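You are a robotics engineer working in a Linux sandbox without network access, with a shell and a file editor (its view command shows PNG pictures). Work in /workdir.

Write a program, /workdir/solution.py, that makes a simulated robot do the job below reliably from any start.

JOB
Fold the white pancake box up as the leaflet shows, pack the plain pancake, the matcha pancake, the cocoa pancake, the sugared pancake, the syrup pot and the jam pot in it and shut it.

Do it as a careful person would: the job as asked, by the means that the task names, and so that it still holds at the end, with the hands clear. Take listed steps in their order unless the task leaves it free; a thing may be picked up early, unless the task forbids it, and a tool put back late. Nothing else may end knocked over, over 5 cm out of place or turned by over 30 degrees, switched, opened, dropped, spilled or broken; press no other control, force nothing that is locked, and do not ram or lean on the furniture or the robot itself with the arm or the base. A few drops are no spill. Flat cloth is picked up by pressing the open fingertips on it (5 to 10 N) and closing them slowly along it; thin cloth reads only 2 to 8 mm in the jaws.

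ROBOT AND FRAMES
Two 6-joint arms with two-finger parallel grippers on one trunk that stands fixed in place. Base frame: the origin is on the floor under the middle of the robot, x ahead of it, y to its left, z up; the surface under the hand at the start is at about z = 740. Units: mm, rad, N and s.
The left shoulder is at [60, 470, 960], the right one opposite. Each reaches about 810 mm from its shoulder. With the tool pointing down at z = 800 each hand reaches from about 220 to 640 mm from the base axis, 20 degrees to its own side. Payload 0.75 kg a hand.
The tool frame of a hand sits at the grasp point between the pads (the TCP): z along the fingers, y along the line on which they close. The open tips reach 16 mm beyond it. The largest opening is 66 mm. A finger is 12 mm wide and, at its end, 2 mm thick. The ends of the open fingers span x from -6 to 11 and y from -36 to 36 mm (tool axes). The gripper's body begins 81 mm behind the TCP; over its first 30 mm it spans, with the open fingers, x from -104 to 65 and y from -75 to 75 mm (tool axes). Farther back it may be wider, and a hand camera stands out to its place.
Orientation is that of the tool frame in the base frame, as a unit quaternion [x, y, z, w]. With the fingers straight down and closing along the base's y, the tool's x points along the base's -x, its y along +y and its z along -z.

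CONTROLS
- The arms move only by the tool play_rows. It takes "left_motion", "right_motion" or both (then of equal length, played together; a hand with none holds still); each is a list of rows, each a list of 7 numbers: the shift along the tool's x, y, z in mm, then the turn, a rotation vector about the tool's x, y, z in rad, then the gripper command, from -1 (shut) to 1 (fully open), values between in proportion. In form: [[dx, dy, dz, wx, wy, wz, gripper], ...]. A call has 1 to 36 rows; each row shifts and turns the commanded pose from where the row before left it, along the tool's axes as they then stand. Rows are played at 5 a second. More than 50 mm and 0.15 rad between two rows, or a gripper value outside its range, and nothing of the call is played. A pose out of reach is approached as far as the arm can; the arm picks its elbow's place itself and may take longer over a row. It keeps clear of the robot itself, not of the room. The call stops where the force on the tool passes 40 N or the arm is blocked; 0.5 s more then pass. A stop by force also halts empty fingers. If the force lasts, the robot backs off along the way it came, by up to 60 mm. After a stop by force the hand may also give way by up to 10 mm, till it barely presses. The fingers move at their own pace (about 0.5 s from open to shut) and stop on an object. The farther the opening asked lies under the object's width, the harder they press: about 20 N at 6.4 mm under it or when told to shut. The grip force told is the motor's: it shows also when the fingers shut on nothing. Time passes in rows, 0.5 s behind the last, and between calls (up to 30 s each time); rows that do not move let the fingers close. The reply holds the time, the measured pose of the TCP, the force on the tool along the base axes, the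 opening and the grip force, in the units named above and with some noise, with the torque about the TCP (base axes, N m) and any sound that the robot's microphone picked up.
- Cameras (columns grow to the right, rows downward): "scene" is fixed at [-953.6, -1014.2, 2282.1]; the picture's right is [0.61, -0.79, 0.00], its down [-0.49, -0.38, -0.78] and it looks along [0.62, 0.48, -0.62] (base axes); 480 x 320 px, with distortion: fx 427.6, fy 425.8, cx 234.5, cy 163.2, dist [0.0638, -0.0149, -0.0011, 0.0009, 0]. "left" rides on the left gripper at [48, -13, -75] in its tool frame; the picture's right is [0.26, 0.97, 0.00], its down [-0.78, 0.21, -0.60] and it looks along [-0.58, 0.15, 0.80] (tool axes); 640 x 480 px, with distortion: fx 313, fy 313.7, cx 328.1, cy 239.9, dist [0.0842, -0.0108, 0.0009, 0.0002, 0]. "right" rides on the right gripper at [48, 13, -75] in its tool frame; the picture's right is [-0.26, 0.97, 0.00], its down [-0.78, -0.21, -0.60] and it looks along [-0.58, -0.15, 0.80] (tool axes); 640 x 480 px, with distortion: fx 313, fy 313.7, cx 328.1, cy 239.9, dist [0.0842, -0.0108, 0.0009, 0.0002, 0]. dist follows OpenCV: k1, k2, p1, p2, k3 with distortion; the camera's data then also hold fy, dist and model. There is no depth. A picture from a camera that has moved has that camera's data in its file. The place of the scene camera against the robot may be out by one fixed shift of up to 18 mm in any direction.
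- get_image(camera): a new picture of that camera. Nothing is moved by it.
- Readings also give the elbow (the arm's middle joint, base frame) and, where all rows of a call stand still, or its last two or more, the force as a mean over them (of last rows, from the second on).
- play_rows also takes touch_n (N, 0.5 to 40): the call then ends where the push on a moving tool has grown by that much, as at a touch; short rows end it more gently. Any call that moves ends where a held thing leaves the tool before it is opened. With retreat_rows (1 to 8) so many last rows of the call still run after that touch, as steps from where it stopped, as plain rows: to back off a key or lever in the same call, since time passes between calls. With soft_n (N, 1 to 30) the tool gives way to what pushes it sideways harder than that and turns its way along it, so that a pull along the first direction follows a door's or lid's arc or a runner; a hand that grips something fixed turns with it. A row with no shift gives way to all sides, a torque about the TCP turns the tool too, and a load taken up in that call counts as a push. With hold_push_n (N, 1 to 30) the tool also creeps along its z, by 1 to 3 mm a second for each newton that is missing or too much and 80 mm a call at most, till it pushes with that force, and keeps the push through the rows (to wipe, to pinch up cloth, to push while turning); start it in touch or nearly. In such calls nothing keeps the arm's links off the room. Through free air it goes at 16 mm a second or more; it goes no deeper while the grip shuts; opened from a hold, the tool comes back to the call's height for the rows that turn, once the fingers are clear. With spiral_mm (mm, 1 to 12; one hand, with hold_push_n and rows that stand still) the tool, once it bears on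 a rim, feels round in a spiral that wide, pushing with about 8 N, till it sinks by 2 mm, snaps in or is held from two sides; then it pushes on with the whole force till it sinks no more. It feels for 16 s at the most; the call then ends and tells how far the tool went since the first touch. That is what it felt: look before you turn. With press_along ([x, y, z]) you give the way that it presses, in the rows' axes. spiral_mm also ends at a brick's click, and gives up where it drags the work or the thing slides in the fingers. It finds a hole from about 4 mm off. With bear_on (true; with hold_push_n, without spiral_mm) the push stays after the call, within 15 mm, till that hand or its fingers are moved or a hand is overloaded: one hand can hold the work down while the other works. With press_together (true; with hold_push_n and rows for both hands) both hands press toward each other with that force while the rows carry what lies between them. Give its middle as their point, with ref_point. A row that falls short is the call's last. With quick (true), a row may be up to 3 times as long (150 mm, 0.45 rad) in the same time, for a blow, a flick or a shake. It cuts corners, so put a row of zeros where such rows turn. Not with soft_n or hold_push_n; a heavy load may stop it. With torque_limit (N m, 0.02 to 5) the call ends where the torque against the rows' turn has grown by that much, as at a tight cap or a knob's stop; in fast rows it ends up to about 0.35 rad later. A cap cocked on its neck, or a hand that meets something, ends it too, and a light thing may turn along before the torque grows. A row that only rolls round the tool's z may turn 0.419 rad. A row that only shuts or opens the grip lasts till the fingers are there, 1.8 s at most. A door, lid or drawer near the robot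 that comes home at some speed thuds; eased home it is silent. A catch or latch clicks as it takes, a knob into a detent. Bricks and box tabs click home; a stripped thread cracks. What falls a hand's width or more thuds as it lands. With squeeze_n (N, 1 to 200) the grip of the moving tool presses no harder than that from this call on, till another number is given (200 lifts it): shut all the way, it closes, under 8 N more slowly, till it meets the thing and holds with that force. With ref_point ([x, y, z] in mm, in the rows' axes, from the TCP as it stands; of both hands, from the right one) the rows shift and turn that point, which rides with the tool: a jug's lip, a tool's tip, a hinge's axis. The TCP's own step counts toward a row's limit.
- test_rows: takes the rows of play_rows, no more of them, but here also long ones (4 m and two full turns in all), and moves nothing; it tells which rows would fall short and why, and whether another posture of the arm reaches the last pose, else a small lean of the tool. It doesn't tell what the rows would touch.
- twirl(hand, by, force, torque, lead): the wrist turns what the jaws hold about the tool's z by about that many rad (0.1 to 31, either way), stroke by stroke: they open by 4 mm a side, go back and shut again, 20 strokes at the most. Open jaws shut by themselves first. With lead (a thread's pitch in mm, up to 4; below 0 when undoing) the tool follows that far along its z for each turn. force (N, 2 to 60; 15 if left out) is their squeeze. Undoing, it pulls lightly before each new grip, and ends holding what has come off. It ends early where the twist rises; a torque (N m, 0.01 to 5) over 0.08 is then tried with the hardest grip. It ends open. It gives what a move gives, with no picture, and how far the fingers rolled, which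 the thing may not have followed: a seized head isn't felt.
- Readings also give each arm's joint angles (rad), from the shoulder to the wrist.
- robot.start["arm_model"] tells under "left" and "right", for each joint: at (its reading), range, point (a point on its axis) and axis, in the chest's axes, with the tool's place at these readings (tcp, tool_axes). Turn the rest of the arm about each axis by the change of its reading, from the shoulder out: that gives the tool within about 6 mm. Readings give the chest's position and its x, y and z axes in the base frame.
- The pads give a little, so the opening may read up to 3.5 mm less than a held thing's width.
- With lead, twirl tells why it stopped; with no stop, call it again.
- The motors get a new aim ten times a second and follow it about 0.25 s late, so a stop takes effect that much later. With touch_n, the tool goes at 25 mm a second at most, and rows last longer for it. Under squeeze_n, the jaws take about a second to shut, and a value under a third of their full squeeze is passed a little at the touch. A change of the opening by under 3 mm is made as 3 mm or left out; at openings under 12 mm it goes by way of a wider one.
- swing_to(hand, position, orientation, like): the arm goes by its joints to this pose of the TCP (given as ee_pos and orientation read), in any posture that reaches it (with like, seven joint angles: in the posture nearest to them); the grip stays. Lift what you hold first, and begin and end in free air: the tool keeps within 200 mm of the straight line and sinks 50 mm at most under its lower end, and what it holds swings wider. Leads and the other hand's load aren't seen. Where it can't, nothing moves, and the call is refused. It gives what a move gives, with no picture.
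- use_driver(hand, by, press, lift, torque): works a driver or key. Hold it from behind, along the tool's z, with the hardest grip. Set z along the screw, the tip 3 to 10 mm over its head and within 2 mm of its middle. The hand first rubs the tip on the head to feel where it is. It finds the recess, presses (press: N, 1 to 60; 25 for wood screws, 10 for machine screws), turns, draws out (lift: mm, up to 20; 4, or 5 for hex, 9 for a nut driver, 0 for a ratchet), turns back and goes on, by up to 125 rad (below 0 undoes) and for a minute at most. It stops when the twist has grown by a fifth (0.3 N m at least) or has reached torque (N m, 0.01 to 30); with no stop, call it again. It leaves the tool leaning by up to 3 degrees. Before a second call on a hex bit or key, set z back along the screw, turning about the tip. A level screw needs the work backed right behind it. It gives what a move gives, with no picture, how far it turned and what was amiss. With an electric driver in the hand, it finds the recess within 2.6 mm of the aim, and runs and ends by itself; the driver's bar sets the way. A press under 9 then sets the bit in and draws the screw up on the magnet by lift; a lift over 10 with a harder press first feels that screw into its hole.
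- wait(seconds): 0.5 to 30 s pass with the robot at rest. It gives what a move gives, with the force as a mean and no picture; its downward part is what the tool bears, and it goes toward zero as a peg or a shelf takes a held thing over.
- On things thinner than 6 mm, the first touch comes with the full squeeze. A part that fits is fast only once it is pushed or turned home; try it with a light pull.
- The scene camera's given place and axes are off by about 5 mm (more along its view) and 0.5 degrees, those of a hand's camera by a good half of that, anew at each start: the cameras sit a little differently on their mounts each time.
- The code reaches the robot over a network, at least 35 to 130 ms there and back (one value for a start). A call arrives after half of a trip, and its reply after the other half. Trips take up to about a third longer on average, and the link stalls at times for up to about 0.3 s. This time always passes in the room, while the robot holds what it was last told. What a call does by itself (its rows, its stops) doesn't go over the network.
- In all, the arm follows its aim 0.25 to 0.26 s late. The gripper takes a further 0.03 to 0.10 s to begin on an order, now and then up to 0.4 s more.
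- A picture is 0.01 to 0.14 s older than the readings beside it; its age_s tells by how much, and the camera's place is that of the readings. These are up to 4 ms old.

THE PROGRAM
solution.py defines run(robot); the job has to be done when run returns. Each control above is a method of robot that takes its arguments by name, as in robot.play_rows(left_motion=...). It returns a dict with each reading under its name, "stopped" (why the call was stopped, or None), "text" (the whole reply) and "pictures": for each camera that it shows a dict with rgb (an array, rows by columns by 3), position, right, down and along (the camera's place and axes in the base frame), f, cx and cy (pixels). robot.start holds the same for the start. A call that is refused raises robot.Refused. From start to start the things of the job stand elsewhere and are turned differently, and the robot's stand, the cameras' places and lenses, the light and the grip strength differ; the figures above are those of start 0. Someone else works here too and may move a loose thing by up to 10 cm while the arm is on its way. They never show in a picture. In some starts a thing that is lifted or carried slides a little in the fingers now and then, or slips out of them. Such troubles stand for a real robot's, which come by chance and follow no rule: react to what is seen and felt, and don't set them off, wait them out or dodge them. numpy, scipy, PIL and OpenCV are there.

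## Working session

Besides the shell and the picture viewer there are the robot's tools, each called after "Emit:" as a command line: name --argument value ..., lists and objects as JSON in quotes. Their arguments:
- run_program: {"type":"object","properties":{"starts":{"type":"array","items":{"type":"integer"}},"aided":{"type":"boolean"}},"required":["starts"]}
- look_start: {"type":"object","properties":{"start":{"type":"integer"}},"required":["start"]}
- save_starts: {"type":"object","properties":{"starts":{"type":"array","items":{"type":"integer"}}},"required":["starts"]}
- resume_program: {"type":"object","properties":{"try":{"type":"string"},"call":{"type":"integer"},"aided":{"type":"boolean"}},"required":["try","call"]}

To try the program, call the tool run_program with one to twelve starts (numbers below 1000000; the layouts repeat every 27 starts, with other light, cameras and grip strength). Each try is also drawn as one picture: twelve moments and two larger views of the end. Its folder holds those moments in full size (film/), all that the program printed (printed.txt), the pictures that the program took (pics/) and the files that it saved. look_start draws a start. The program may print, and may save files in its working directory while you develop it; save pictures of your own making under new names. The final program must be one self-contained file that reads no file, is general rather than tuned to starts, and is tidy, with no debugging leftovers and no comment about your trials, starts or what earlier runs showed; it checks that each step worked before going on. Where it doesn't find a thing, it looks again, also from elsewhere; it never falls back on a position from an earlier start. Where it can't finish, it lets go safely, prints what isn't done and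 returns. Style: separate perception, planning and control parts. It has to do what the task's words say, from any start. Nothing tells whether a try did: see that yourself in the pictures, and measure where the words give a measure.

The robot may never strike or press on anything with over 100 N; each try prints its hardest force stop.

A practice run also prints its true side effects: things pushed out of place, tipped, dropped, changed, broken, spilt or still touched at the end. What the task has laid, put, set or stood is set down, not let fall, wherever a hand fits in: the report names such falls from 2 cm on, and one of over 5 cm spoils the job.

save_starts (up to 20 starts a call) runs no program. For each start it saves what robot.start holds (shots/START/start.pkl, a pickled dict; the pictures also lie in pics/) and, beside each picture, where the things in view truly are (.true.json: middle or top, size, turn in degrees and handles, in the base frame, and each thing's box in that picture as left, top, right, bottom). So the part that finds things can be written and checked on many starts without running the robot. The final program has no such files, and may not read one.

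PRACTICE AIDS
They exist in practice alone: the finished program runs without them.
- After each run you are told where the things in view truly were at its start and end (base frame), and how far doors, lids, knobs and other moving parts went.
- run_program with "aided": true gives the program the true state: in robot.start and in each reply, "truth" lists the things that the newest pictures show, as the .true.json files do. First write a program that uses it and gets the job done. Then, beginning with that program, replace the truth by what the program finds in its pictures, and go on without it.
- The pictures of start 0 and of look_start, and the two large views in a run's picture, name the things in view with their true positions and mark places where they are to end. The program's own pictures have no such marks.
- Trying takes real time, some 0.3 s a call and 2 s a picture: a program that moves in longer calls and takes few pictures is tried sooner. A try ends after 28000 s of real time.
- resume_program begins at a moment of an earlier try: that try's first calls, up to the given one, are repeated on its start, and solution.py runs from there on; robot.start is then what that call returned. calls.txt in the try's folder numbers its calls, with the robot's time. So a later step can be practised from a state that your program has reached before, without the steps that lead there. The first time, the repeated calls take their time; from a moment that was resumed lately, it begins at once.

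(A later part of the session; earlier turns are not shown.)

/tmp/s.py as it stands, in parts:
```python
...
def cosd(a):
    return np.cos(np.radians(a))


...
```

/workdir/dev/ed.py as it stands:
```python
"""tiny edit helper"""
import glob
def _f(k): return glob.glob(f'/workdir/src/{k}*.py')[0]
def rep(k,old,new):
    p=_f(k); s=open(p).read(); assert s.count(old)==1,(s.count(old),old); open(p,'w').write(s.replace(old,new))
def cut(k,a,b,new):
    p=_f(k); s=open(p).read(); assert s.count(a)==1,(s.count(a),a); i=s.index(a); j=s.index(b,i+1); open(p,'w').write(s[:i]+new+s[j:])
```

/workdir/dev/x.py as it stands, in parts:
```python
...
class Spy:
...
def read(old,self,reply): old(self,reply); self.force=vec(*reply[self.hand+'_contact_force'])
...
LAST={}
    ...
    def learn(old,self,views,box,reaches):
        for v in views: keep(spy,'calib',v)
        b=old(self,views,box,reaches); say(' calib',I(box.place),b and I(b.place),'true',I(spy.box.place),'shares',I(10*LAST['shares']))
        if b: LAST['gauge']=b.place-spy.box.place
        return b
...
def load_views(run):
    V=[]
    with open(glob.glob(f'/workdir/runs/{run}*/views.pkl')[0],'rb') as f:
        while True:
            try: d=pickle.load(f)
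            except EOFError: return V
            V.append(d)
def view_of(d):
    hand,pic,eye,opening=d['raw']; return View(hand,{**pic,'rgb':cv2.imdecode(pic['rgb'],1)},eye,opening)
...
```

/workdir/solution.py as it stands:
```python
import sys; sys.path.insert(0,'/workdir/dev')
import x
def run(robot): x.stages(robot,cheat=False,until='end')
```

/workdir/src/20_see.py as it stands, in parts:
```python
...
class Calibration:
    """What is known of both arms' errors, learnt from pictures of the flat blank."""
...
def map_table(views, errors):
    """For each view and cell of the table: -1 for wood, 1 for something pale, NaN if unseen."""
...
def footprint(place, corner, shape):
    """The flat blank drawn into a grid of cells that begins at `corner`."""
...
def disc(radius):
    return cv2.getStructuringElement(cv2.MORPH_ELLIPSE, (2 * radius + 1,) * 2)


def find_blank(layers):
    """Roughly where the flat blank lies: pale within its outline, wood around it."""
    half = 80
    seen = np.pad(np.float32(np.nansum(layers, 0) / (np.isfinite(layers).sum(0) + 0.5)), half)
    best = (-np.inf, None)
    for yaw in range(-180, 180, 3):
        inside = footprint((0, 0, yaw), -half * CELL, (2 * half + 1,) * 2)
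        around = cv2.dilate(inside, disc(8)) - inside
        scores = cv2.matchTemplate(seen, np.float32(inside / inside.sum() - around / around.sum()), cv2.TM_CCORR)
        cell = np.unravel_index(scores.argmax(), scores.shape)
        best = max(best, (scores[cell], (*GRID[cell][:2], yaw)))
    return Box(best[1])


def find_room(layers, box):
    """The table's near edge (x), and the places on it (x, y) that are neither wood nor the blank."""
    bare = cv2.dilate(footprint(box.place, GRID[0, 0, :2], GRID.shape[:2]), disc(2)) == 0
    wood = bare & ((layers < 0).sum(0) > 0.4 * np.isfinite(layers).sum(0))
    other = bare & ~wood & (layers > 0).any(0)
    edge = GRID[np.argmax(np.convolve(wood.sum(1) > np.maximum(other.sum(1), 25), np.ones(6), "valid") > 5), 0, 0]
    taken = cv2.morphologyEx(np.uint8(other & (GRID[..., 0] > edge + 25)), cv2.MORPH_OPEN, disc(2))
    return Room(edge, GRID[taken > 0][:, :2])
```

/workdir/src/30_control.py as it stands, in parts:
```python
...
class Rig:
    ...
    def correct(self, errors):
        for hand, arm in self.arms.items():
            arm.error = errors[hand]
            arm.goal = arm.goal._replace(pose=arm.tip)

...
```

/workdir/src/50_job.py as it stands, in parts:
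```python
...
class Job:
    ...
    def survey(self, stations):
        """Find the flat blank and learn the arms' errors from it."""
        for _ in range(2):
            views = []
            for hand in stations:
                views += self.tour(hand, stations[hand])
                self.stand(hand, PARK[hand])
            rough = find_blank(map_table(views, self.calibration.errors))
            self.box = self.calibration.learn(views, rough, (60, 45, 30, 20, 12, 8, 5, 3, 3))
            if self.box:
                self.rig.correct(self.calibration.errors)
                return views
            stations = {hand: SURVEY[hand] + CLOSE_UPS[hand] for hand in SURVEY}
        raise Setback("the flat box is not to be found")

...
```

```bash
cd /workdir/dev; python - <<'E'
from ed import *
cut('20','def find_blank','def find_room','''def find_blank(layers):
    """Roughly where the flat blank lies, pale within its outline and wood around it; and the best fit end for end."""
    half = 80
    seen = np.pad(np.float32(np.nansum(layers, 0) / (np.isfinite(layers).sum(0) + 0.5)), half)
    fits = []
    for yaw in range(-180, 180, 3):
        inside = footprint((0, 0, yaw), -half * CELL, (2 * half + 1,) * 2)
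        around = cv2.dilate(inside, disc(8)) - inside
        scores = cv2.matchTemplate(seen, np.float32(inside / inside.sum() - around / around.sum()), cv2.TM_CCORR)
        cell = np.unravel_index(scores.argmax(), scores.shape)
        fits.append((scores[cell], *GRID[cell][:2], yaw))
    best = max(fits)
    return Box(best[1:]), Box(max(fit for fit in fits if cosd(fit[3] - best[3]) < 0)[1:])


''')
rep('50','''            rough = find_blank(map_table(views, self.calibration.errors))
            self.box = self.calibration.learn(views, rough, (60, 45, 30, 20, 12, 8, 5, 3, 3))
            if self.box:
                self.rig.correct(self.calibration.errors)
                return views
''','''            for rough in find_blank(map_table(views, self.calibration.errors)):
                self.box = self.calibration.learn(views, rough, (60, 45, 30, 20, 12, 8, 5, 3, 3))
                if self.box:
                    self.rig.correct(self.calibration.errors)
                    return views
''')
E
python - <<'E' 2>&1 | grep -vi warn
from x import *
C=[d for d in load_views('075_start44') if d['tag']=='calib'][:10]; views=[view_of(d) for d in C]; cal=Calibration()
for r in find_blank(map_table(views,cal.errors)):
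    b=cal.learn(views,r,(60, 45, 30, 20, 12, 8, 5, 3, 3)); print(r.place,b and b.place,LAST['shares'])
E
cat > build <<'E'
#!/usr/bin/env python3
import glob
open('/workdir/solution.py','w').write('\n\n\n'.join(open(f).read().strip('\n') for f in sorted(glob.glob('/workdir/src/*.py')))+'\n')
E
chmod +x build; ./build; cd ..; python -c "import solution"; wc solution.py
```

```text
[ 480. -210. -153.] None [0.3 0.3 0.3 0.6 0.4 0.4 0.3 0.4 0.5 0.8]
[415. -90.  30.] [406.9 -61.4  27.2] [1.  1.  1.  1.  0.9 1.  1.  1.  0.9 1. ]
 1727  9991 80016 solution.py
```

Emit:
run_program --starts '[100,102,104,105,106,107,108,111,113,114,116,122]'

```text
start 100: the program ran to its end; ended at 1166 s after 375 calls; force stops 0; side effects: none; picture: runs/076_start100/film.png
truly, at the start (base frame, mm): white pancake box middle [352.0, -153.0, 741.0], turned -178.0 degrees; plain pancake middle [490.0, 287.0, 756.0], turned -65.0 degrees; white pancake box inside top [352.0, -155.0, 743.0], turned -178.0 degrees; matcha pancake middle [453.0, 365.0, 756.0], turned 15.0 degrees; cocoa pancake middle [408.0, 249.0, 756.0], turned 95.0 degrees; sugared pancake middle [372.0, 327.0, 756.0], turned 175.0 degrees; syrup pot middle [326.0, 211.0, 756.0], turned 115.0 degrees; jam pot middle [290.0, 289.0, 756.0], turned 115.0 degrees; white pancake box inner wall middle [345.0, 14.0, 741.0], turned to -0.0 degrees (shut 90.0, open 0.0); white pancake box wall top middle [346.0, -15.0, 741.0], turned to -0.0 degrees (shut 90.0, open 0.0); white pancake box front wall middle [347.0, -45.0, 741.0], turned to -0.0 degrees (shut 90.0, open 0.0); white pancake box right front ear middle [220.0, -51.0, 741.0], turned to -0.0 degrees (shut 90.0, open 0.0); steel tray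 middle [388.0, 287.0, 746.0], turned 115.0 degrees; white pancake box right side middle [224.0, -158.0, 741.0], turned to 0.0 degrees (shut 90.0, open 0.0); white pancake box left front ear middle [475.0, -40.0, 741.0], turned to -0.0 degrees (shut 90.0, open 0.0); white pancake box left side middle [480.0, -148.0, 741.0], turned to 0.0 degrees (shut 90.0, open 0.0)
truly, at the end (base frame, mm): white pancake box middle [352.0, -21.0, 741.0], turned 174.0 degrees; steel tray middle [388.0, 287.0, 746.0], turned 115.0 degrees; white pancake box wall top middle [360.0, 57.0, 794.0], turned to 92.5 degrees (shut 90.0, open 0.0); white pancake box back wall middle [344.0, -103.0, 768.0], turned to 87.6 degrees (shut 90.0, open 0.0); white pancake box right front ear middle [289.0, 65.0, 768.0], turned to 89.6 degrees (shut 90.0, open 0.0); white pancake box front wall middle [361.0, 61.0, 768.0], turned to 89.5 degrees (shut 90.0, open 0.0); white pancake box inner wall middle [360.0, 54.0, 768.0], turned to 86.7 degrees (shut 90.0, open 0.0); white pancake box lid flap middle [359.0, 49.0, 772.0], turned to 87.3 degrees (shut 90.0, open 0.0); white pancake box lid middle [351.0, -28.0, 794.0], turned to 92.4 degrees (shut 90.0, open 0.0)
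truly, parts that move: white pancake box inner wall turns from 90 (shut) to 0 (open) degrees: -0 at the start, -0 to 109.3 on the way, 86.7 at the end; white pancake box wall top turns from 90 (shut) to 0 (open) degrees: -0 at the start, -0 to 97.5 on the way, 92.5 at the end; white pancake box front wall turns from 90 (shut) to 0 (open) degrees: -0 at the start, -0.1 to 90.5 on the way, 89.5 at the end; white pancake box right front ear turns from 90 (shut) to 0 (open) degrees: -0 at the start, -41.1 to 148.1 on the way, 89.6 at the end; white pancake box right side turns from 90 (shut) to 0 (open) degrees: 0 at the start, 0 to 149.8 on the way, 90 at the end; white pancake box left front ear turns from 90 (shut) to 0 (open) degrees: -0 at the start, -31.8 to 151.3 on the way, 89.6 at the end; white pancake box left side turns from 90 (shut) to 0 (open) degrees: 0 at the start, 0 to 147.7 on the way, 89.9 at the end; white pancake box back wall turns from 90 (shut) to 0 (open) degrees: -0 at the start, -0.3 to 90.5 on the way, 87.6 at the end
The box is folded, packed and shut.

start 102: the program ran to its end; ended at 1245 s after 395 calls; force stops 0; side effects: none; picture: runs/076_start102/film.png
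truly, at the start (base frame, mm): white pancake box middle [423.0, -127.0, 741.0], turned -166.0 degrees; plain pancake middle [304.0, 262.0, 756.0], turned 105.0 degrees; white pancake box inside top [423.0, -128.0, 743.0], turned -166.0 degrees; matcha pancake middle [326.0, 178.0, 756.0], turned -175.0 degrees; cocoa pancake middle [391.0, 284.0, 756.0], turned -95.0 degrees; sugared pancake middle [413.0, 201.0, 756.0], turned -15.0 degrees; syrup pot middle [478.0, 307.0, 756.0], turned -75.0 degrees; jam pot middle [500.0, 224.0, 756.0], turned -75.0 degrees; white pancake box front wall middle [397.0, -21.0, 741.0], turned to -0.0 degrees (shut 90.0, open 0.0); white pancake box wall top middle [390.0, 8.0, 741.0], turned to -0.0 degrees (shut 90.0, open 0.0); white pancake box inner wall middle [384.0, 36.0, 741.0], turned to -0.0 degrees (shut 90.0, open 0.0); white pancake box right front ear middle [273.0, -52.0, 741.0], turned to -0.0 degrees (shut 90.0, open 0.0); white pancake box right side middle [298.0, -157.0, 741.0], turned to 0.0 degrees (shut 90.0, open 0.0); white pancake box left front ear middle [522.0, 8.0, 741.0], turned to -0.0 degrees (shut 90.0, open 0.0); white pancake box left side middle [547.0, -97.0, 741.0], turned to 0.0 degrees (shut 90.0, open 0.0); steel tray middle [404.0, 243.0, 746.0], turned -75.0 degrees
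truly, at the end (base frame, mm): white pancake box middle [357.0, -17.0, 741.0], turned -178.0 degrees; steel tray middle [404.0, 243.0, 746.0], turned -75.0 degrees; white pancake box wall top middle [355.0, 61.0, 795.0], turned to 88.0 degrees (shut 90.0, open 0.0); white pancake box front wall middle [355.0, 65.0, 768.0], turned to 89.5 degrees (shut 90.0, open 0.0); white pancake box back wall middle [359.0, -98.0, 768.0], turned to 90.4 degrees (shut 90.0, open 0.0); white pancake box inner wall middle [355.0, 58.0, 769.0], turned to 91.3 degrees (shut 90.0, open 0.0); white pancake box right front ear middle [283.0, 59.0, 768.0], turned to 89.6 degrees (shut 90.0, open 0.0); white pancake box lid flap middle [355.0, 54.0, 766.0], turned to 88.2 degrees (shut 90.0, open 0.0); white pancake box lid middle [357.0, -22.0, 791.0], turned to 92.1 degrees (shut 90.0, open 0.0)
truly, parts that move: white pancake box front wall turns from 90 (shut) to 0 (open) degrees: -0 at the start, -0 to 90.9 on the way, 89.5 at the end; white pancake box wall top turns from 90 (shut) to 0 (open) degrees: -0 at the start, -0 to 96.4 on the way, 88 at the end; white pancake box inner wall turns from 90 (shut) to 0 (open) degrees: -0 at the start, -0 to 109.3 on the way, 91.3 at the end; white pancake box right front ear turns from 90 (shut) to 0 (open) degrees: -0 at the start, -42.9 to 148.7 on the way, 89.6 at the end; white pancake box right side turns from 90 (shut) to 0 (open) degrees: 0 at the start, 0 to 150.3 on the way, 89.9 at the end; white pancake box left front ear turns from 90 (shut) to 0 (open) degrees: -0 at the start, -52.1 to 149.4 on the way, 89.6 at the end; white pancake box left side turns from 90 (shut) to 0 (open) degrees: 0 at the start, 0 to 152.8 on the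 way, 90 at the end; white pancake box right back ear turns from 90 (shut) to 0 (open) degrees: 0 at the start, -42.9 to 152.4 on the way, 90 at the end
The box is folded, packed and shut.

start 104: the program ran to its end; ended at 1220 s after 405 calls; force stops 0; side effects: none; picture: runs/076_start104/film.png
truly, at the start (base frame, mm): white pancake box middle [449.0, -184.0, 741.0], turned -173.0 degrees; plain pancake middle [307.0, 221.0, 756.0], turned 116.0 degrees; white pancake box inside top [449.0, -185.0, 743.0], turned -173.0 degrees; matcha pancake middle [345.0, 143.0, 756.0], turned -164.0 degrees; cocoa pancake middle [388.0, 260.0, 756.0], turned -84.0 degrees; sugared pancake middle [425.0, 183.0, 756.0], turned -4.0 degrees; syrup pot middle [468.0, 300.0, 756.0], turned -64.0 degrees; jam pot middle [506.0, 223.0, 756.0], turned -64.0 degrees; white pancake box inner wall middle [429.0, -17.0, 741.0], turned to -0.0 degrees (shut 90.0, open 0.0); white pancake box wall top middle [432.0, -47.0, 741.0], turned to -0.0 degrees (shut 90.0, open 0.0); white pancake box right front ear middle [309.0, -92.0, 741.0], turned to -0.0 degrees (shut 90.0, open 0.0); white pancake box front wall middle [436.0, -76.0, 741.0], turned to -0.0 degrees (shut 90.0, open 0.0); steel tray middle [408.0, 222.0, 746.0], turned -64.0 degrees; white pancake box right side middle [322.0, -199.0, 741.0], turned to 0.0 degrees (shut 90.0, open 0.0); white pancake box left front ear middle [563.0, -62.0, 741.0], turned to -0.0 degrees (shut 90.0, open 0.0); white pancake box left side middle [576.0, -169.0, 741.0], turned to 0.0 degrees (shut 90.0, open 0.0)
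truly, at the end (base frame, mm): white pancake box middle [360.0, -27.0, 741.0], turned -179.0 degrees; steel tray middle [408.0, 222.0, 746.0], turned -64.0 degrees; white pancake box back wall middle [361.0, -110.0, 768.0], turned to 87.7 degrees (shut 90.0, open 0.0); white pancake box wall top middle [358.0, 51.0, 795.0], turned to 85.9 degrees (shut 90.0, open 0.0); white pancake box front wall middle [358.0, 55.0, 768.0], turned to 89.5 degrees (shut 90.0, open 0.0); white pancake box right front ear middle [286.0, 50.0, 768.0], turned to 89.6 degrees (shut 90.0, open 0.0); white pancake box inner wall middle [358.0, 48.0, 769.0], turned to 93.3 degrees (shut 90.0, open 0.0); white pancake box lid flap middle [358.0, 43.0, 770.0], turned to 86.5 degrees (shut 90.0, open 0.0); white pancake box lid middle [360.0, -34.0, 793.0], turned to 93.3 degrees (shut 90.0, open 0.0); white pancake box right lid wing middle [262.0, -33.0, 773.0], turned to 88.6 degrees (shut 90.0, open 0.0)
truly, parts that move: white pancake box inner wall turns from 90 (shut) to 0 (open) degrees: -0 at the start, -0 to 109.3 on the way, 93.3 at the end; white pancake box wall top turns from 90 (shut) to 0 (open) degrees: -0 at the start, -0 to 93.2 on the way, 85.9 at the end; white pancake box right front ear turns from 90 (shut) to 0 (open) degrees: -0 at the start, -37.8 to 148.2 on the way, 89.6 at the end; white pancake box front wall turns from 90 (shut) to 0 (open) degrees: -0 at the start, -0 to 90.6 on the way, 89.5 at the end; white pancake box right side turns from 90 (shut) to 0 (open) degrees: 0 at the start, 0 to 149 on the way, 89.7 at the end; white pancake box left front ear turns from 90 (shut) to 0 (open) degrees: -0 at the start, -28.8 to 148.9 on the way, 89.6 at the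 end; white pancake box left side turns from 90 (shut) to 0 (open) degrees: 0 at the start, 0 to 147.1 on the way, 89.7 at the end; white pancake box right back ear turns from 90 (shut) to 0 (open) degrees: 0 at the start, -37.8 to 149.2 on the way, 89.5 at the end
The box is folded, packed and shut.

start 105: the program ran to its end; ended at 1239 s after 376 calls; force stops 0; side effects: none; picture: runs/076_start105/film.png
truly, at the start (base frame, mm): white pancake box middle [396.0, -61.0, 741.0], turned 176.0 degrees; plain pancake middle [347.0, 215.0, 756.0], turned -158.0 degrees; white pancake box inside top [396.0, -63.0, 743.0], turned 176.0 degrees; matcha pancake middle [426.0, 247.0, 756.0], turned -78.0 degrees; cocoa pancake middle [313.0, 299.0, 756.0], turned 2.0 degrees; sugared pancake middle [393.0, 331.0, 756.0], turned 82.0 degrees; syrup pot middle [279.0, 382.0, 756.0], turned 22.0 degrees; jam pot middle [359.0, 414.0, 756.0], turned 22.0 degrees; white pancake box right front ear middle [275.0, 54.0, 741.0], turned to -0.0 degrees (shut 90.0, open 0.0); white pancake box right side middle [268.0, -53.0, 741.0], turned to 0.0 degrees (shut 90.0, open 0.0); white pancake box front wall middle [403.0, 47.0, 741.0], turned to -0.0 degrees (shut 90.0, open 0.0); white pancake box wall top middle [405.0, 77.0, 741.0], turned to -0.0 degrees (shut 90.0, open 0.0); steel tray middle [352.0, 317.0, 746.0], turned 22.0 degrees; white pancake box inner wall middle [407.0, 106.0, 741.0], turned to -0.0 degrees (shut 90.0, open 0.0); white pancake box right back ear middle [261.0, -160.0, 741.0], turned to 0.0 degrees (shut 90.0, open 0.0); white pancake box back wall middle [389.0, -169.0, 741.0], turned to -0.0 degrees (shut 90.0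, open 0.0)
truly, at the end (base frame, mm): white pancake box middle [357.0, -16.0, 741.0], turned 179.0 degrees; steel tray middle [352.0, 317.0, 746.0], turned 22.0 degrees; white pancake box wall top middle [357.0, 63.0, 795.0], turned to 86.4 degrees (shut 90.0, open 0.0); white pancake box back wall middle [356.0, -98.0, 768.0], turned to 87.6 degrees (shut 90.0, open 0.0); white pancake box front wall middle [357.0, 66.0, 768.0], turned to 89.5 degrees (shut 90.0, open 0.0); white pancake box right back ear middle [283.0, -93.0, 768.0], turned to 89.5 degrees (shut 90.0, open 0.0); white pancake box right front ear middle [285.0, 64.0, 768.0], turned to 89.6 degrees (shut 90.0, open 0.0); white pancake box inner wall middle [357.0, 59.0, 769.0], turned to 92.8 degrees (shut 90.0, open 0.0); white pancake box lid flap middle [357.0, 55.0, 771.0], turned to 86.8 degrees (shut 90.0, open 0.0); white pancake box lid middle [356.0, -23.0, 794.0], turned to 93.0 degrees (shut 90.0, open 0.0)
truly, parts that move: white pancake box right front ear turns from 90 (shut) to 0 (open) degrees: -0 at the start, -34 to 149.9 on the way, 89.6 at the end; white pancake box right side turns from 90 (shut) to 0 (open) degrees: 0 at the start, 0 to 148.2 on the way, 89.6 at the end; white pancake box front wall turns from 90 (shut) to 0 (open) degrees: -0 at the start, -0 to 90.9 on the way, 89.5 at the end; white pancake box wall top turns from 90 (shut) to 0 (open) degrees: -0 at the start, -0 to 95.5 on the way, 86.4 at the end; white pancake box inner wall turns from 90 (shut) to 0 (open) degrees: -0 at the start, -0 to 109.5 on the way, 92.8 at the end; white pancake box right back ear turns from 90 (shut) to 0 (open) degrees: 0 at the start, -34 to 149.5 on the way, 89.5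 at the end; white pancake box back wall turns from 90 (shut) to 0 (open) degrees: -0 at the start, -0.2 to 90.5 on the way, 87.6 at the end; white pancake box right lid wing turns from 90 (shut) to 0 (open) degrees: 0 at the start, 0 to 147.7 on the way, 88.2 at the end
The box is folded, packed and shut.

start 106: the program ran to its end; ended at 1218 s after 379 calls; force stops 0; side effects: none; picture: runs/076_start106/film.png
truly, at the start (base frame, mm): white pancake box middle [470.0, -176.0, 741.0], turned -168.0 degrees; plain pancake middle [387.0, 159.0, 756.0], turned -168.0 degrees; white pancake box inside top [470.0, -177.0, 743.0], turned -168.0 degrees; matcha pancake middle [472.0, 176.0, 756.0], turned -88.0 degrees; cocoa pancake middle [369.0, 247.0, 756.0], turned -8.0 degrees; sugared pancake middle [454.0, 265.0, 756.0], turned 72.0 degrees; syrup pot middle [351.0, 336.0, 756.0], turned 12.0 degrees; jam pot middle [436.0, 353.0, 756.0], turned 12.0 degrees; white pancake box right front ear middle [322.0, -97.0, 741.0], turned to -0.0 degrees (shut 90.0, open 0.0); white pancake box inner wall middle [435.0, -12.0, 741.0], turned to -0.0 degrees (shut 90.0, open 0.0); white pancake box wall top middle [441.0, -40.0, 741.0], turned to -0.0 degrees (shut 90.0, open 0.0); steel tray middle [411.0, 258.0, 746.0], turned 12.0 degrees; white pancake box front wall middle [447.0, -70.0, 741.0], turned to -0.0 degrees (shut 90.0, open 0.0); white pancake box right side middle [344.0, -202.0, 741.0], turned to 0.0 degrees (shut 90.0, open 0.0); white pancake box left front ear middle [572.0, -44.0, 741.0], turned to -0.0 degrees (shut 90.0, open 0.0); white pancake box right back ear middle [367.0, -308.0, 741.0], turned to 0.0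 degrees (shut 90.0, open 0.0)
truly, at the end (base frame, mm): white pancake box middle [351.0, -20.0, 741.0], turned -180.0 degrees; steel tray middle [411.0, 258.0, 746.0], turned 12.0 degrees; white pancake box wall top middle [350.0, 59.0, 795.0], turned to 86.0 degrees (shut 90.0, open 0.0); white pancake box back wall middle [351.0, -102.0, 768.0], turned to 87.7 degrees (shut 90.0, open 0.0); white pancake box front wall middle [350.0, 62.0, 768.0], turned to 89.5 degrees (shut 90.0, open 0.0); white pancake box right front ear middle [278.0, 58.0, 768.0], turned to 89.6 degrees (shut 90.0, open 0.0); white pancake box inner wall middle [350.0, 55.0, 769.0], turned to 93.2 degrees (shut 90.0, open 0.0); white pancake box lid flap middle [350.0, 51.0, 769.0], turned to 86.2 degrees (shut 90.0, open 0.0); white pancake box lid middle [351.0, -27.0, 793.0], turned to 93.6 degrees (shut 90.0, open 0.0)
truly, parts that move: white pancake box right front ear turns from 90 (shut) to 0 (open) degrees: -0 at the start, -41.9 to 148.8 on the way, 89.6 at the end; white pancake box inner wall turns from 90 (shut) to 0 (open) degrees: -0 at the start, -0 to 109.3 on the way, 93.2 at the end; white pancake box wall top turns from 90 (shut) to 0 (open) degrees: -0 at the start, -0 to 96.3 on the way, 86 at the end; white pancake box front wall turns from 90 (shut) to 0 (open) degrees: -0 at the start, -0 to 90.9 on the way, 89.5 at the end; white pancake box right side turns from 90 (shut) to 0 (open) degrees: 0 at the start, 0 to 150.1 on the way, 89.9 at the end; white pancake box left front ear turns from 90 (shut) to 0 (open) degrees: -0 at the start, -47.9 to 150.8 on the way, 89.6 at the end; white pancake box right back ear turns from 90 (shut) to 0 (open) degrees: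 0 at the start, -41.8 to 149.7 on the way, 89.5 at the end; white pancake box back wall turns from 90 (shut) to 0 (open) degrees: -0 at the start, -0.4 to 90.5 on the way, 87.7 at the end
The box is folded, packed and shut.

start 107: the program ran to its end; ended at 1212 s after 380 calls; force stops 0; side effects: none; picture: runs/076_start107/film.png
truly, at the start (base frame, mm): white pancake box middle [421.0, -189.0, 741.0], turned 142.0 degrees; plain pancake middle [335.0, 313.0, 756.0], turned 77.0 degrees; white pancake box inside top [420.0, -191.0, 743.0], turned 142.0 degrees; matcha pancake middle [316.0, 229.0, 756.0], turned 157.0 degrees; cocoa pancake middle [422.0, 293.0, 756.0], turned -123.0 degrees; sugared pancake middle [403.0, 209.0, 756.0], turned -43.0 degrees; syrup pot middle [510.0, 273.0, 756.0], turned -103.0 degrees; jam pot middle [491.0, 189.0, 756.0], turned -103.0 degrees; steel tray middle [415.0, 250.0, 746.0], turned -103.0 degrees; white pancake box right side middle [319.0, -111.0, 741.0], turned to 0.0 degrees (shut 90.0, open 0.0); white pancake box right front ear middle [385.0, -26.0, 741.0], turned to -0.0 degrees (shut 90.0, open 0.0); white pancake box right back ear middle [254.0, -196.0, 741.0], turned to 0.0 degrees (shut 90.0, open 0.0); white pancake box front wall middle [487.0, -103.0, 741.0], turned to -0.0 degrees (shut 90.0, open 0.0); white pancake box wall top middle [505.0, -80.0, 741.0], turned to -0.0 degrees (shut 90.0, open 0.0); white pancake box back wall middle [355.0, -275.0, 741.0], turned to -0.0 degrees (shut 90.0, open 0.0); white pancake box inner wall middle [523.0, -56.0, 741.0], turned to -0.0 degrees (shut 90.0, open 0.0)
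truly, at the end (base frame, mm): white pancake box middle [351.0, -19.0, 741.0], turned -178.0 degrees; steel tray middle [415.0, 250.0, 746.0], turned -103.0 degrees; white pancake box wall top middle [349.0, 60.0, 795.0], turned to 87.4 degrees (shut 90.0, open 0.0); white pancake box back wall middle [354.0, -100.0, 768.0], turned to 89.7 degrees (shut 90.0, open 0.0); white pancake box front wall middle [349.0, 63.0, 768.0], turned to 89.5 degrees (shut 90.0, open 0.0); white pancake box inner wall middle [349.0, 56.0, 769.0], turned to 91.9 degrees (shut 90.0, open 0.0); white pancake box right front ear middle [277.0, 57.0, 768.0], turned to 89.6 degrees (shut 90.0, open 0.0); white pancake box lid flap middle [349.0, 52.0, 766.0], turned to 87.3 degrees (shut 90.0, open 0.0); white pancake box lid middle [352.0, -24.0, 791.0], turned to 92.8 degrees (shut 90.0, open 0.0)
truly, parts that move: white pancake box right side turns from 90 (shut) to 0 (open) degrees: 0 at the start, 0 to 148.9 on the way, 89.9 at the end; white pancake box right front ear turns from 90 (shut) to 0 (open) degrees: -0 at the start, -37.4 to 148.9 on the way, 89.6 at the end; white pancake box right back ear turns from 90 (shut) to 0 (open) degrees: 0 at the start, -37.4 to 149.5 on the way, 89.6 at the end; white pancake box front wall turns from 90 (shut) to 0 (open) degrees: -0 at the start, -0 to 90.9 on the way, 89.5 at the end; white pancake box wall top turns from 90 (shut) to 0 (open) degrees: -0 at the start, -0.1 to 95.9 on the way, 87.4 at the end; white pancake box back wall turns from 90 (shut) to 0 (open) degrees: -0 at the start, -0.1 to 90.5 on the way, 89.7 at the end; white pancake box inner wall turns from 90 (shut) to 0 (open) degrees: -0 at the start, -0 to 109.3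 on the way, 91.9 at the end; white pancake box left lid wing turns from 90 (shut) to 0 (open) degrees: 0 at the start, 0 to 144.5 on the way, 88.1 at the end
The box is folded, packed and shut.

start 108: the program ran to its end; ended at 1250 s after 396 calls; force stops 0; side effects: none; picture: runs/076_start108/film.png
truly, at the start (base frame, mm): white pancake box middle [356.0, -38.0, 741.0], turned -163.0 degrees; plain pancake middle [477.0, 241.0, 756.0], turned -104.0 degrees; white pancake box inside top [356.0, -40.0, 743.0], turned -163.0 degrees; matcha pancake middle [498.0, 325.0, 756.0], turned -24.0 degrees; cocoa pancake middle [390.0, 262.0, 756.0], turned 56.0 degrees; sugared pancake middle [410.0, 346.0, 756.0], turned 136.0 degrees; syrup pot middle [302.0, 284.0, 756.0], turned 76.0 degrees; jam pot middle [323.0, 367.0, 756.0], turned 76.0 degrees; white pancake box front wall middle [324.0, 66.0, 741.0], turned to -0.0 degrees (shut 90.0, open 0.0); white pancake box right side middle [233.0, -76.0, 741.0], turned to 0.0 degrees (shut 90.0, open 0.0); white pancake box wall top middle [315.0, 94.0, 741.0], turned to -0.0 degrees (shut 90.0, open 0.0); white pancake box inner wall middle [306.0, 122.0, 741.0], turned to -0.0 degrees (shut 90.0, open 0.0); steel tray middle [398.0, 305.0, 746.0], turned 76.0 degrees; white pancake box back wall middle [388.0, -141.0, 741.0], turned to -0.0 degrees (shut 90.0, open 0.0); white pancake box right back ear middle [265.0, -178.0, 741.0], turned to 0.0 degrees (shut 90.0, open 0.0); white pancake box left front ear middle [447.0, 103.0, 741.0], turned to -0.0 degrees (shut 90.0, open 0.0)
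truly, at the end (base frame, mm): white pancake box middle [353.0, -22.0, 741.0], turned -180.0 degrees; steel tray middle [398.0, 305.0, 746.0], turned 76.0 degrees; white pancake box wall top middle [352.0, 57.0, 795.0], turned to 85.0 degrees (shut 90.0, open 0.0); white pancake box back wall middle [353.0, -104.0, 768.0], turned to 87.7 degrees (shut 90.0, open 0.0); white pancake box front wall middle [352.0, 60.0, 768.0], turned to 89.5 degrees (shut 90.0, open 0.0); white pancake box right back ear middle [281.0, -100.0, 768.0], turned to 89.5 degrees (shut 90.0, open 0.0); white pancake box inner wall middle [352.0, 53.0, 769.0], turned to 94.2 degrees (shut 90.0, open 0.0); white pancake box right front ear middle [280.0, 56.0, 768.0], turned to 89.6 degrees (shut 90.0, open 0.0); white pancake box lid flap middle [353.0, 49.0, 769.0], turned to 86.2 degrees (shut 90.0, open 0.0); white pancake box lid middle [353.0, -29.0, 793.0], turned to 93.6 degrees (shut 90.0, open 0.0)
truly, parts that move: white pancake box front wall turns from 90 (shut) to 0 (open) degrees: -0 at the start, -0 to 90.5 on the way, 89.5 at the end; white pancake box right side turns from 90 (shut) to 0 (open) degrees: 0 at the start, 0 to 147.3 on the way, 89.6 at the end; white pancake box wall top turns from 90 (shut) to 0 (open) degrees: -0 at the start, -0 to 94.9 on the way, 85 at the end; white pancake box inner wall turns from 90 (shut) to 0 (open) degrees: -0 at the start, -0 to 109.7 on the way, 94.2 at the end; white pancake box back wall turns from 90 (shut) to 0 (open) degrees: -0 at the start, -0.2 to 90.5 on the way, 87.7 at the end; white pancake box right back ear turns from 90 (shut) to 0 (open) degrees: 0 at the start, -30.1 to 148.3 on the way, 89.5 at the end; white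 pancake box left front ear turns from 90 (shut) to 0 (open) degrees: -0 at the start, -57.2 to 150.5 on the way, 89.6 at the end; white pancake box left side turns from 90 (shut) to 0 (open) degrees: 0 at the start, 0 to 154.3 on the way, 89.9 at the end
The box is folded, packed and shut.

start 111: the program ran to its end; ended at 1225 s after 387 calls; force stops 0; side effects: none; picture: runs/076_start111/film.png
truly, at the start (base frame, mm): white pancake box middle [466.0, -124.0, 741.0], turned 180.0 degrees; plain pancake middle [448.0, 315.0, 756.0], turned -10.0 degrees; white pancake box inside top [466.0, -126.0, 743.0], turned 180.0 degrees; matcha pancake middle [364.0, 330.0, 756.0], turned 70.0 degrees; cocoa pancake middle [432.0, 226.0, 756.0], turned 150.0 degrees; sugared pancake middle [348.0, 242.0, 756.0], turned -130.0 degrees; syrup pot middle [416.0, 138.0, 756.0], turned 170.0 degrees; jam pot middle [331.0, 153.0, 756.0], turned 170.0 degrees; white pancake box right front ear middle [339.0, -16.0, 741.0], turned to -0.0 degrees (shut 90.0, open 0.0); white pancake box right side middle [338.0, -124.0, 741.0], turned to 0.0 degrees (shut 90.0, open 0.0); steel tray middle [390.0, 232.0, 746.0], turned 170.0 degrees; white pancake box front wall middle [467.0, -16.0, 741.0], turned to -0.0 degrees (shut 90.0, open 0.0); white pancake box wall top middle [467.0, 14.0, 741.0], turned to -0.0 degrees (shut 90.0, open 0.0); white pancake box right back ear middle [338.0, -231.0, 741.0], turned to 0.0 degrees (shut 90.0, open 0.0); white pancake box inner wall middle [467.0, 43.0, 741.0], turned to -0.0 degrees (shut 90.0, open 0.0); white pancake box back wall middle [466.0, -233.0, 741.0], turned to -0.0 degrees (shut 90.0,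 open 0.0)
truly, at the end (base frame, mm): white pancake box middle [363.0, -27.0, 741.0], turned 178.0 degrees; steel tray middle [389.0, 233.0, 746.0], turned 170.0 degrees; white pancake box back wall middle [360.0, -110.0, 768.0], turned to 87.6 degrees (shut 90.0, open 0.0); white pancake box wall top middle [365.0, 52.0, 795.0], turned to 81.7 degrees (shut 90.0, open 0.0); white pancake box right back ear middle [288.0, -103.0, 768.0], turned to 89.5 degrees (shut 90.0, open 0.0); white pancake box front wall middle [365.0, 55.0, 768.0], turned to 89.5 degrees (shut 90.0, open 0.0); white pancake box right front ear middle [293.0, 54.0, 768.0], turned to 89.6 degrees (shut 90.0, open 0.0); white pancake box inner wall middle [365.0, 48.0, 769.0], turned to 97.5 degrees (shut 90.0, open 0.0); white pancake box lid flap middle [365.0, 43.0, 771.0], turned to 86.8 degrees (shut 90.0, open 0.0); white pancake box lid middle [362.0, -34.0, 794.0], turned to 93.0 degrees (shut 90.0, open 0.0); white pancake box right lid wing middle [265.0, -28.0, 773.0], turned to 88.2 degrees (shut 90.0, open 0.0)
truly, parts that move: white pancake box right front ear turns from 90 (shut) to 0 (open) degrees: -0 at the start, -33.3 to 150.3 on the way, 89.6 at the end; white pancake box right side turns from 90 (shut) to 0 (open) degrees: 0 at the start, 0 to 148 on the way, 89.6 at the end; white pancake box front wall turns from 90 (shut) to 0 (open) degrees: -0 at the start, -0 to 90.6 on the way, 89.5 at the end; white pancake box wall top turns from 90 (shut) to 0 (open) degrees: -0 at the start, -0 to 83.6 on the way, 81.7 at the end; white pancake box right back ear turns from 90 (shut) to 0 (open) degrees: 0 at the start, -33.2 to 149.2 on the way, 89.5 at the end; white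 pancake box inner wall turns from 90 (shut) to 0 (open) degrees: -0 at the start, -0 to 110.3 on the way, 97.5 at the end; white pancake box back wall turns from 90 (shut) to 0 (open) degrees: -0 at the start, -0.3 to 90.5 on the way, 87.6 at the end; white pancake box lid flap turns from 90 (shut) to 0 (open) degrees: 0 at the start, -32.6 to 123.1 on the way, 86.8 at the end
The box is folded, packed and shut.

start 113: the program ran to its end; ended at 1178 s after 369 calls; force stops 0; side effects: none; picture: runs/076_start113/film.png
truly, at the start (base frame, mm): white pancake box middle [424.0, -85.0, 741.0], turned -174.0 degrees; plain pancake middle [354.0, 323.0, 756.0], turned 93.0 degrees; white pancake box inside top [424.0, -87.0, 743.0], turned -174.0 degrees; matcha pancake middle [358.0, 237.0, 756.0], turned 173.0 degrees; cocoa pancake middle [444.0, 327.0, 756.0], turned -107.0 degrees; sugared pancake middle [448.0, 241.0, 756.0], turned -27.0 degrees; syrup pot middle [534.0, 332.0, 756.0], turned -87.0 degrees; jam pot middle [538.0, 246.0, 756.0], turned -87.0 degrees; steel tray middle [448.0, 284.0, 746.0], turned -87.0 degrees; white pancake box right front ear middle [286.0, 8.0, 741.0], turned to -0.0 degrees (shut 90.0, open 0.0); white pancake box right side middle [297.0, -99.0, 741.0], turned to 0.0 degrees (shut 90.0, open 0.0); white pancake box front wall middle [413.0, 22.0, 741.0], turned to -0.0 degrees (shut 90.0, open 0.0); white pancake box wall top middle [410.0, 52.0, 741.0], turned to -0.0 degrees (shut 90.0, open 0.0); white pancake box inner wall middle [407.0, 81.0, 741.0], turned to -0.0 degrees (shut 90.0, open 0.0); white pancake box right back ear middle [308.0, -206.0, 741.0], turned to 0.0 degrees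 (shut 90.0, open 0.0); white pancake box back wall middle [435.0, -193.0, 741.0], turned to -0.0 degrees (shut 90.0, open 0.0)
truly, at the end (base frame, mm): white pancake box middle [344.0, -13.0, 741.0], turned -180.0 degrees; steel tray middle [448.0, 284.0, 746.0], turned -87.0 degrees; white pancake box wall top middle [343.0, 66.0, 795.0], turned to 87.5 degrees (shut 90.0, open 0.0); white pancake box front wall middle [343.0, 69.0, 768.0], turned to 89.5 degrees (shut 90.0, open 0.0); white pancake box inner wall middle [343.0, 62.0, 769.0], turned to 91.7 degrees (shut 90.0, open 0.0); white pancake box back wall middle [344.0, -94.0, 768.0], turned to 90.4 degrees (shut 90.0, open 0.0); white pancake box right front ear middle [271.0, 65.0, 768.0], turned to 89.6 degrees (shut 90.0, open 0.0); white pancake box lid flap middle [343.0, 59.0, 766.0], turned to 88.2 degrees (shut 90.0, open 0.0); white pancake box right back ear middle [272.0, -91.0, 768.0], turned to 90.8 degrees (shut 90.0, open 0.0); white pancake box lid middle [344.0, -17.0, 791.0], turned to 92.1 degrees (shut 90.0, open 0.0)
truly, parts that move: white pancake box right front ear turns from 90 (shut) to 0 (open) degrees: -0 at the start, -28.8 to 148.3 on the way, 89.6 at the end; white pancake box right side turns from 90 (shut) to 0 (open) degrees: 0 at the start, 0 to 147.1 on the way, 89.6 at the end; white pancake box front wall turns from 90 (shut) to 0 (open) degrees: -0 at the start, -0 to 91.6 on the way, 89.5 at the end; white pancake box wall top turns from 90 (shut) to 0 (open) degrees: -0 at the start, -0 to 93.5 on the way, 87.5 at the end; white pancake box inner wall turns from 90 (shut) to 0 (open) degrees: -0 at the start, -0 to 109.2 on the way, 91.7 at the end; white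 pancake box right back ear turns from 90 (shut) to 0 (open) degrees: 0 at the start, -28.8 to 149.8 on the way, 90.8 at the end; white pancake box back wall turns from 90 (shut) to 0 (open) degrees: -0 at the start, -0.1 to 90.5 on the way, 90.4 at the end; white pancake box right lid wing turns from 90 (shut) to 0 (open) degrees: 0 at the start, 0 to 145.5 on the way, 88.1 at the end
The box is folded, packed and shut.

start 114: the program ran to its end; ended at 622 s after 203 calls; force stops 1, the hardest at 49 N; side effects: none; picture: runs/076_start114/film.png
truly, at the start (base frame, mm): white pancake box middle [363.0, -101.0, 741.0], turned 178.0 degrees; plain pancake middle [502.0, 243.0, 756.0], turned -121.0 degrees; white pancake box inside top [363.0, -103.0, 743.0], turned 178.0 degrees; matcha pancake middle [546.0, 317.0, 756.0], turned -41.0 degrees; cocoa pancake middle [424.0, 289.0, 756.0], turned 39.0 degrees; sugared pancake middle [469.0, 363.0, 756.0], turned 119.0 degrees; syrup pot middle [347.0, 335.0, 756.0], turned 59.0 degrees; jam pot middle [391.0, 409.0, 756.0], turned 59.0 degrees; white pancake box right front ear middle [239.0, 11.0, 741.0], turned to -0.0 degrees (shut 90.0, open 0.0); white pancake box wall top middle [368.0, 37.0, 741.0], turned to -0.0 degrees (shut 90.0, open 0.0); white pancake box front wall middle [367.0, 7.0, 741.0], turned to -0.0 degrees (shut 90.0, open 0.0); white pancake box inner wall middle [369.0, 67.0, 741.0], turned to -0.0 degrees (shut 90.0, open 0.0); white pancake box right side middle [235.0, -97.0, 741.0], turned to 0.0 degrees (shut 90.0, open 0.0); steel tray middle [445.0, 327.0, 746.0], turned 59.0 degrees; white pancake box left front ear middle [495.0, 3.0, 741.0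], turned to -0.0 degrees (shut 90.0, open 0.0); white pancake box right back ear middle [232.0, -204.0, 741.0], turned to 0.0 degrees (shut 90.0, open 0.0)
truly, at the end (base frame, mm): white pancake box middle [380.0, -95.0, 742.0], turned 177.0 degrees; plain pancake middle [502.0, 243.0, 756.0], turned -121.0 degrees; white pancake box inside top [379.0, -96.0, 743.0], turned 177.0 degrees; matcha pancake middle [546.0, 317.0, 756.0], turned -41.0 degrees; cocoa pancake middle [424.0, 289.0, 756.0], turned 39.0 degrees; sugared pancake middle [469.0, 363.0, 756.0], turned 119.0 degrees; syrup pot middle [347.0, 335.0, 756.0], turned 59.0 degrees; jam pot middle [391.0, 409.0, 756.0], turned 59.0 degrees; white pancake box lid flap middle [362.0, -404.0, 742.0], turned to 0.0 degrees (shut 90.0, open 0.0); white pancake box lid middle [367.0, -305.0, 741.0], turned to 0.0 degrees (shut 90.0, open 0.0); steel tray middle [445.0, 327.0, 746.0], turned 59.0 degrees; white pancake box right lid wing middle [250.0, -302.0, 742.0], turned to 0.0 degrees (shut 90.0, open 0.0); white pancake box left lid wing middle [484.0, -316.0, 742.0], turned to 0.0 degrees (shut 90.0, open 0.0); white pancake box right back ear middle [303.0, -169.0, 768.0], turned to 88.2 degrees (shut 90.0, open 0.0); white pancake box back wall middle [373.0, -203.0, 741.0], turned to -0.0 degrees (shut 90.0, open 0.0); white pancake box left back ear middle [447.0, -181.0, 768.0], turned to 82.7 degrees (shut 90.0, open 0.0)
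truly, parts that move: white pancake box right front ear turns from 90 (shut) to 0 (open) degrees: -0 at the start, -36.6 to 148.2 on the way, 88.9 at the end; white pancake box wall top turns from 90 (shut) to 0 (open) degrees: -0 at the start, -0 to 20.6 on the way, 8.3 at the end; white pancake box front wall turns from 90 (shut) to 0 (open) degrees: -0 at the start, -0 to 90.5 on the way, 52 at the end; white pancake box inner wall turns from 90 (shut) to 0 (open) degrees: -0 at the start, -0 to 139.1 on the way, 83.1 at the end; white pancake box right side turns from 90 (shut) to 0 (open) degrees: 0 at the start, 0 to 148.7 on the way, 89.3 at the end; white pancake box left front ear turns from 90 (shut) to 0 (open) degrees: -0 at the start, -45.8 to 151.5 on the way, 89.3 at the end; white pancake box right back ear turns from 90 (shut) to 0 (open) degrees: 0 at the start, -36.5 to 150.6 on the way, 88.2 at the end; white pancake box back wall turns from 90 (shut) to 0 (open) degrees: -0 at the start, -0.1 to 5.5 on the way, -0 at the end
Given up: stopped in row 5 (left hand): the force on the tool passed its limit at 49 N (the readings are from after the stop); the commanded pose is now the measured one. Not done: the front wall, the back wall, wings and flap, packing, shutting the lid.

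start 116: the program ran to its end; ended at 1220 s after 391 calls; force stops 0; side effects: none; picture: runs/076_start116/film.png
truly, at the start (base frame, mm): white pancake box middle [459.0, -165.0, 741.0], turned -170.0 degrees; plain pancake middle [581.0, 218.0, 756.0], turned -111.0 degrees; white pancake box inside top [460.0, -167.0, 743.0], turned -170.0 degrees; matcha pancake middle [612.0, 298.0, 756.0], turned -31.0 degrees; cocoa pancake middle [497.0, 251.0, 756.0], turned 49.0 degrees; sugared pancake middle [528.0, 331.0, 756.0], turned 129.0 degrees; syrup pot middle [413.0, 283.0, 756.0], turned 69.0 degrees; jam pot middle [444.0, 364.0, 756.0], turned 69.0 degrees; white pancake box right front ear middle [315.0, -81.0, 741.0], turned to -0.0 degrees (shut 90.0, open 0.0); steel tray middle [511.0, 292.0, 746.0], turned 69.0 degrees; white pancake box front wall middle [441.0, -59.0, 741.0], turned to -0.0 degrees (shut 90.0, open 0.0); white pancake box wall top middle [436.0, -29.0, 741.0], turned to -0.0 degrees (shut 90.0, open 0.0); white pancake box right side middle [333.0, -187.0, 741.0], turned to 0.0 degrees (shut 90.0, open 0.0); white pancake box inner wall middle [431.0, 0.0, 741.0], turned to -0.0 degrees (shut 90.0, open 0.0); white pancake box right back ear middle [352.0, -293.0, 741.0], turned to 0.0 degrees (shut 90.0, open 0.0); white pancake box left front ear middle [567.0, -37.0, 741.0], turned to -0.0 degrees (shut 90.0, open 0.0)
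truly, at the end (base frame, mm): white pancake box middle [365.0, -33.0, 741.0], turned -179.0 degrees; steel tray middle [511.0, 292.0, 746.0], turned 69.0 degrees; white pancake box back wall middle [366.0, -114.0, 768.0], turned to 90.4 degrees (shut 90.0, open 0.0); white pancake box wall top middle [364.0, 46.0, 795.0], turned to 87.4 degrees (shut 90.0, open 0.0); white pancake box front wall middle [364.0, 49.0, 768.0], turned to 89.5 degrees (shut 90.0, open 0.0); white pancake box right front ear middle [292.0, 45.0, 768.0], turned to 89.6 degrees (shut 90.0, open 0.0); white pancake box inner wall middle [364.0, 42.0, 769.0], turned to 91.8 degrees (shut 90.0, open 0.0); white pancake box lid flap middle [364.0, 39.0, 766.0], turned to 88.2 degrees (shut 90.0, open 0.0); white pancake box lid middle [365.0, -37.0, 791.0], turned to 92.0 degrees (shut 90.0, open 0.0); white pancake box right lid wing middle [267.0, -36.0, 771.0], turned to 88.0 degrees (shut 90.0, open 0.0); white pancake box right side middle [263.0, -34.0, 768.0], turned to 89.6 degrees (shut 90.0, open 0.0)
truly, parts that move: white pancake box right front ear turns from 90 (shut) to 0 (open) degrees: -0 at the start, -32.6 to 146.6 on the way, 89.6 at the end; white pancake box front wall turns from 90 (shut) to 0 (open) degrees: -0 at the start, -0 to 90.5 on the way, 89.5 at the end; white pancake box wall top turns from 90 (shut) to 0 (open) degrees: -0 at the start, -0 to 96.4 on the way, 87.4 at the end; white pancake box right side turns from 90 (shut) to 0 (open) degrees: 0 at the start, 0 to 147.9 on the way, 89.6 at the end; white pancake box inner wall turns from 90 (shut) to 0 (open) degrees: -0 at the start, -0 to 109.4 on the way, 91.8 at the end; white pancake box right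 back ear turns from 90 (shut) to 0 (open) degrees: 0 at the start, -32.6 to 149.7 on the way, 91.8 at the end; white pancake box left front ear turns from 90 (shut) to 0 (open) degrees: -0 at the start, -27.9 to 150.3 on the way, 89.6 at the end; white pancake box back wall turns from 90 (shut) to 0 (open) degrees: -0 at the start, -0.5 to 90.5 on the way, 90.4 at the end
The box is folded, packed and shut.

start 122: the program ran to its end; ended at 1270 s after 406 calls; force stops 0; side effects: none; picture: runs/076_start122/film.png
truly, at the start (base frame, mm): white pancake box middle [434.0, -145.0, 741.0], turned -147.0 degrees; plain pancake middle [494.0, 310.0, 756.0], turned -21.0 degrees; white pancake box inside top [435.0, -146.0, 743.0], turned -147.0 degrees; matcha pancake middle [414.0, 341.0, 756.0], turned 58.0 degrees; cocoa pancake middle [461.0, 226.0, 756.0], turned 139.0 degrees; sugared pancake middle [381.0, 258.0, 756.0], turned -141.0 degrees; syrup pot middle [428.0, 142.0, 756.0], turned 159.0 degrees; jam pot middle [348.0, 174.0, 756.0], turned 159.0 degrees; steel tray middle [420.0, 240.0, 746.0], turned 159.0 degrees; white pancake box inner wall middle [342.0, -5.0, 741.0], turned to -0.0 degrees (shut 90.0, open 0.0); white pancake box wall top middle [358.0, -29.0, 741.0], turned to -0.0 degrees (shut 90.0, open 0.0); white pancake box right front ear middle [268.0, -126.0, 741.0], turned to -0.0 degrees (shut 90.0, open 0.0); white pancake box front wall middle [375.0, -54.0, 741.0], turned to -0.0 degrees (shut 90.0, open 0.0); white pancake box left front ear middle [482.0, 16.0, 741.0], turned to -0.0 degrees (shut 90.0, open 0.0); white pancake box right side middle [327.0, -215.0, 741.0], turned to 0.0 degrees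 (shut 90.0, open 0.0); white pancake box left side middle [541.0, -74.0, 741.0], turned to 0.0 degrees (shut 90.0, open 0.0)
truly, at the end (base frame, mm): white pancake box middle [355.0, -32.0, 741.0], turned 179.0 degrees; steel tray middle [420.0, 240.0, 746.0], turned 158.0 degrees; white pancake box back wall middle [354.0, -115.0, 768.0], turned to 87.6 degrees (shut 90.0, open 0.0); white pancake box wall top middle [357.0, 47.0, 795.0], turned to 86.4 degrees (shut 90.0, open 0.0); white pancake box right back ear middle [282.0, -109.0, 768.0], turned to 89.5 degrees (shut 90.0, open 0.0); white pancake box front wall middle [357.0, 50.0, 768.0], turned to 89.5 degrees (shut 90.0, open 0.0); white pancake box right front ear middle [285.0, 48.0, 768.0], turned to 89.6 degrees (shut 90.0, open 0.0); white pancake box inner wall middle [357.0, 43.0, 769.0], turned to 92.8 degrees (shut 90.0, open 0.0); white pancake box lid flap middle [357.0, 38.0, 771.0], turned to 86.9 degrees (shut 90.0, open 0.0); white pancake box lid middle [355.0, -39.0, 794.0], turned to 92.9 degrees (shut 90.0, open 0.0); white pancake box right lid wing middle [258.0, -34.0, 773.0], turned to 88.2 degrees (shut 90.0, open 0.0)
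truly, parts that move: white pancake box inner wall turns from 90 (shut) to 0 (open) degrees: -0 at the start, -0 to 109.5 on the way, 92.8 at the end; white pancake box wall top turns from 90 (shut) to 0 (open) degrees: -0 at the start, -0 to 92.9 on the way, 86.4 at the end; white pancake box right front ear turns from 90 (shut) to 0 (open) degrees: -0 at the start, -31.7 to 150 on the way, 89.6 at the end; white pancake box front wall turns from 90 (shut) to 0 (open) degrees: -0 at the start, -0 to 90.8 on the way, 89.5 at the end; white pancake box left front ear turns from 90 (shut) to 0 (open) degrees: -0 at the start, -54.3 to 150.5 on the way, 89.6 at the end; white pancake box right side turns from 90 (shut) to 0 (open) degrees: 0 at the start, 0 to 147.7 on the way, 89.8 at the end; white pancake box left side turns from 90 (shut) to 0 (open) degrees: 0 at the start, 0 to 153.4 on the way, 89.9 at the end; white pancake box right back ear turns from 90 (shut) to 0 (open) degrees: 0 at the start, -31.7 to 149.6 on the way, 89.5 at the end
The box is folded, packed and shut.
```

```bash
cd /workdir; for d in runs/076*; do echo $d $(cat $d/printed.txt); done
```

```text
runs/076_start100 The box is folded, packed and shut.
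runs/076_start102 The box is folded, packed and shut.
runs/076_start104 The box is folded, packed and shut.
runs/076_start105 The box is folded, packed and shut.
runs/076_start106 The box is folded, packed and shut.
runs/076_start107 The box is folded, packed and shut.
runs/076_start108 The box is folded, packed and shut.
runs/076_start111 The box is folded, packed and shut.
runs/076_start113 The box is folded, packed and shut.
runs/076_start114 Given up: stopped in row 5 (left hand): the force on the tool passed its limit at 49 N (the readings are from after the stop); the commanded pose is now the measured one. Not done: the front wall, the back wall, wings and flap, packing, shutting the lid.
runs/076_start116 The box is folded, packed and shut.
runs/076_start122 The box is folded, packed and shut.
```

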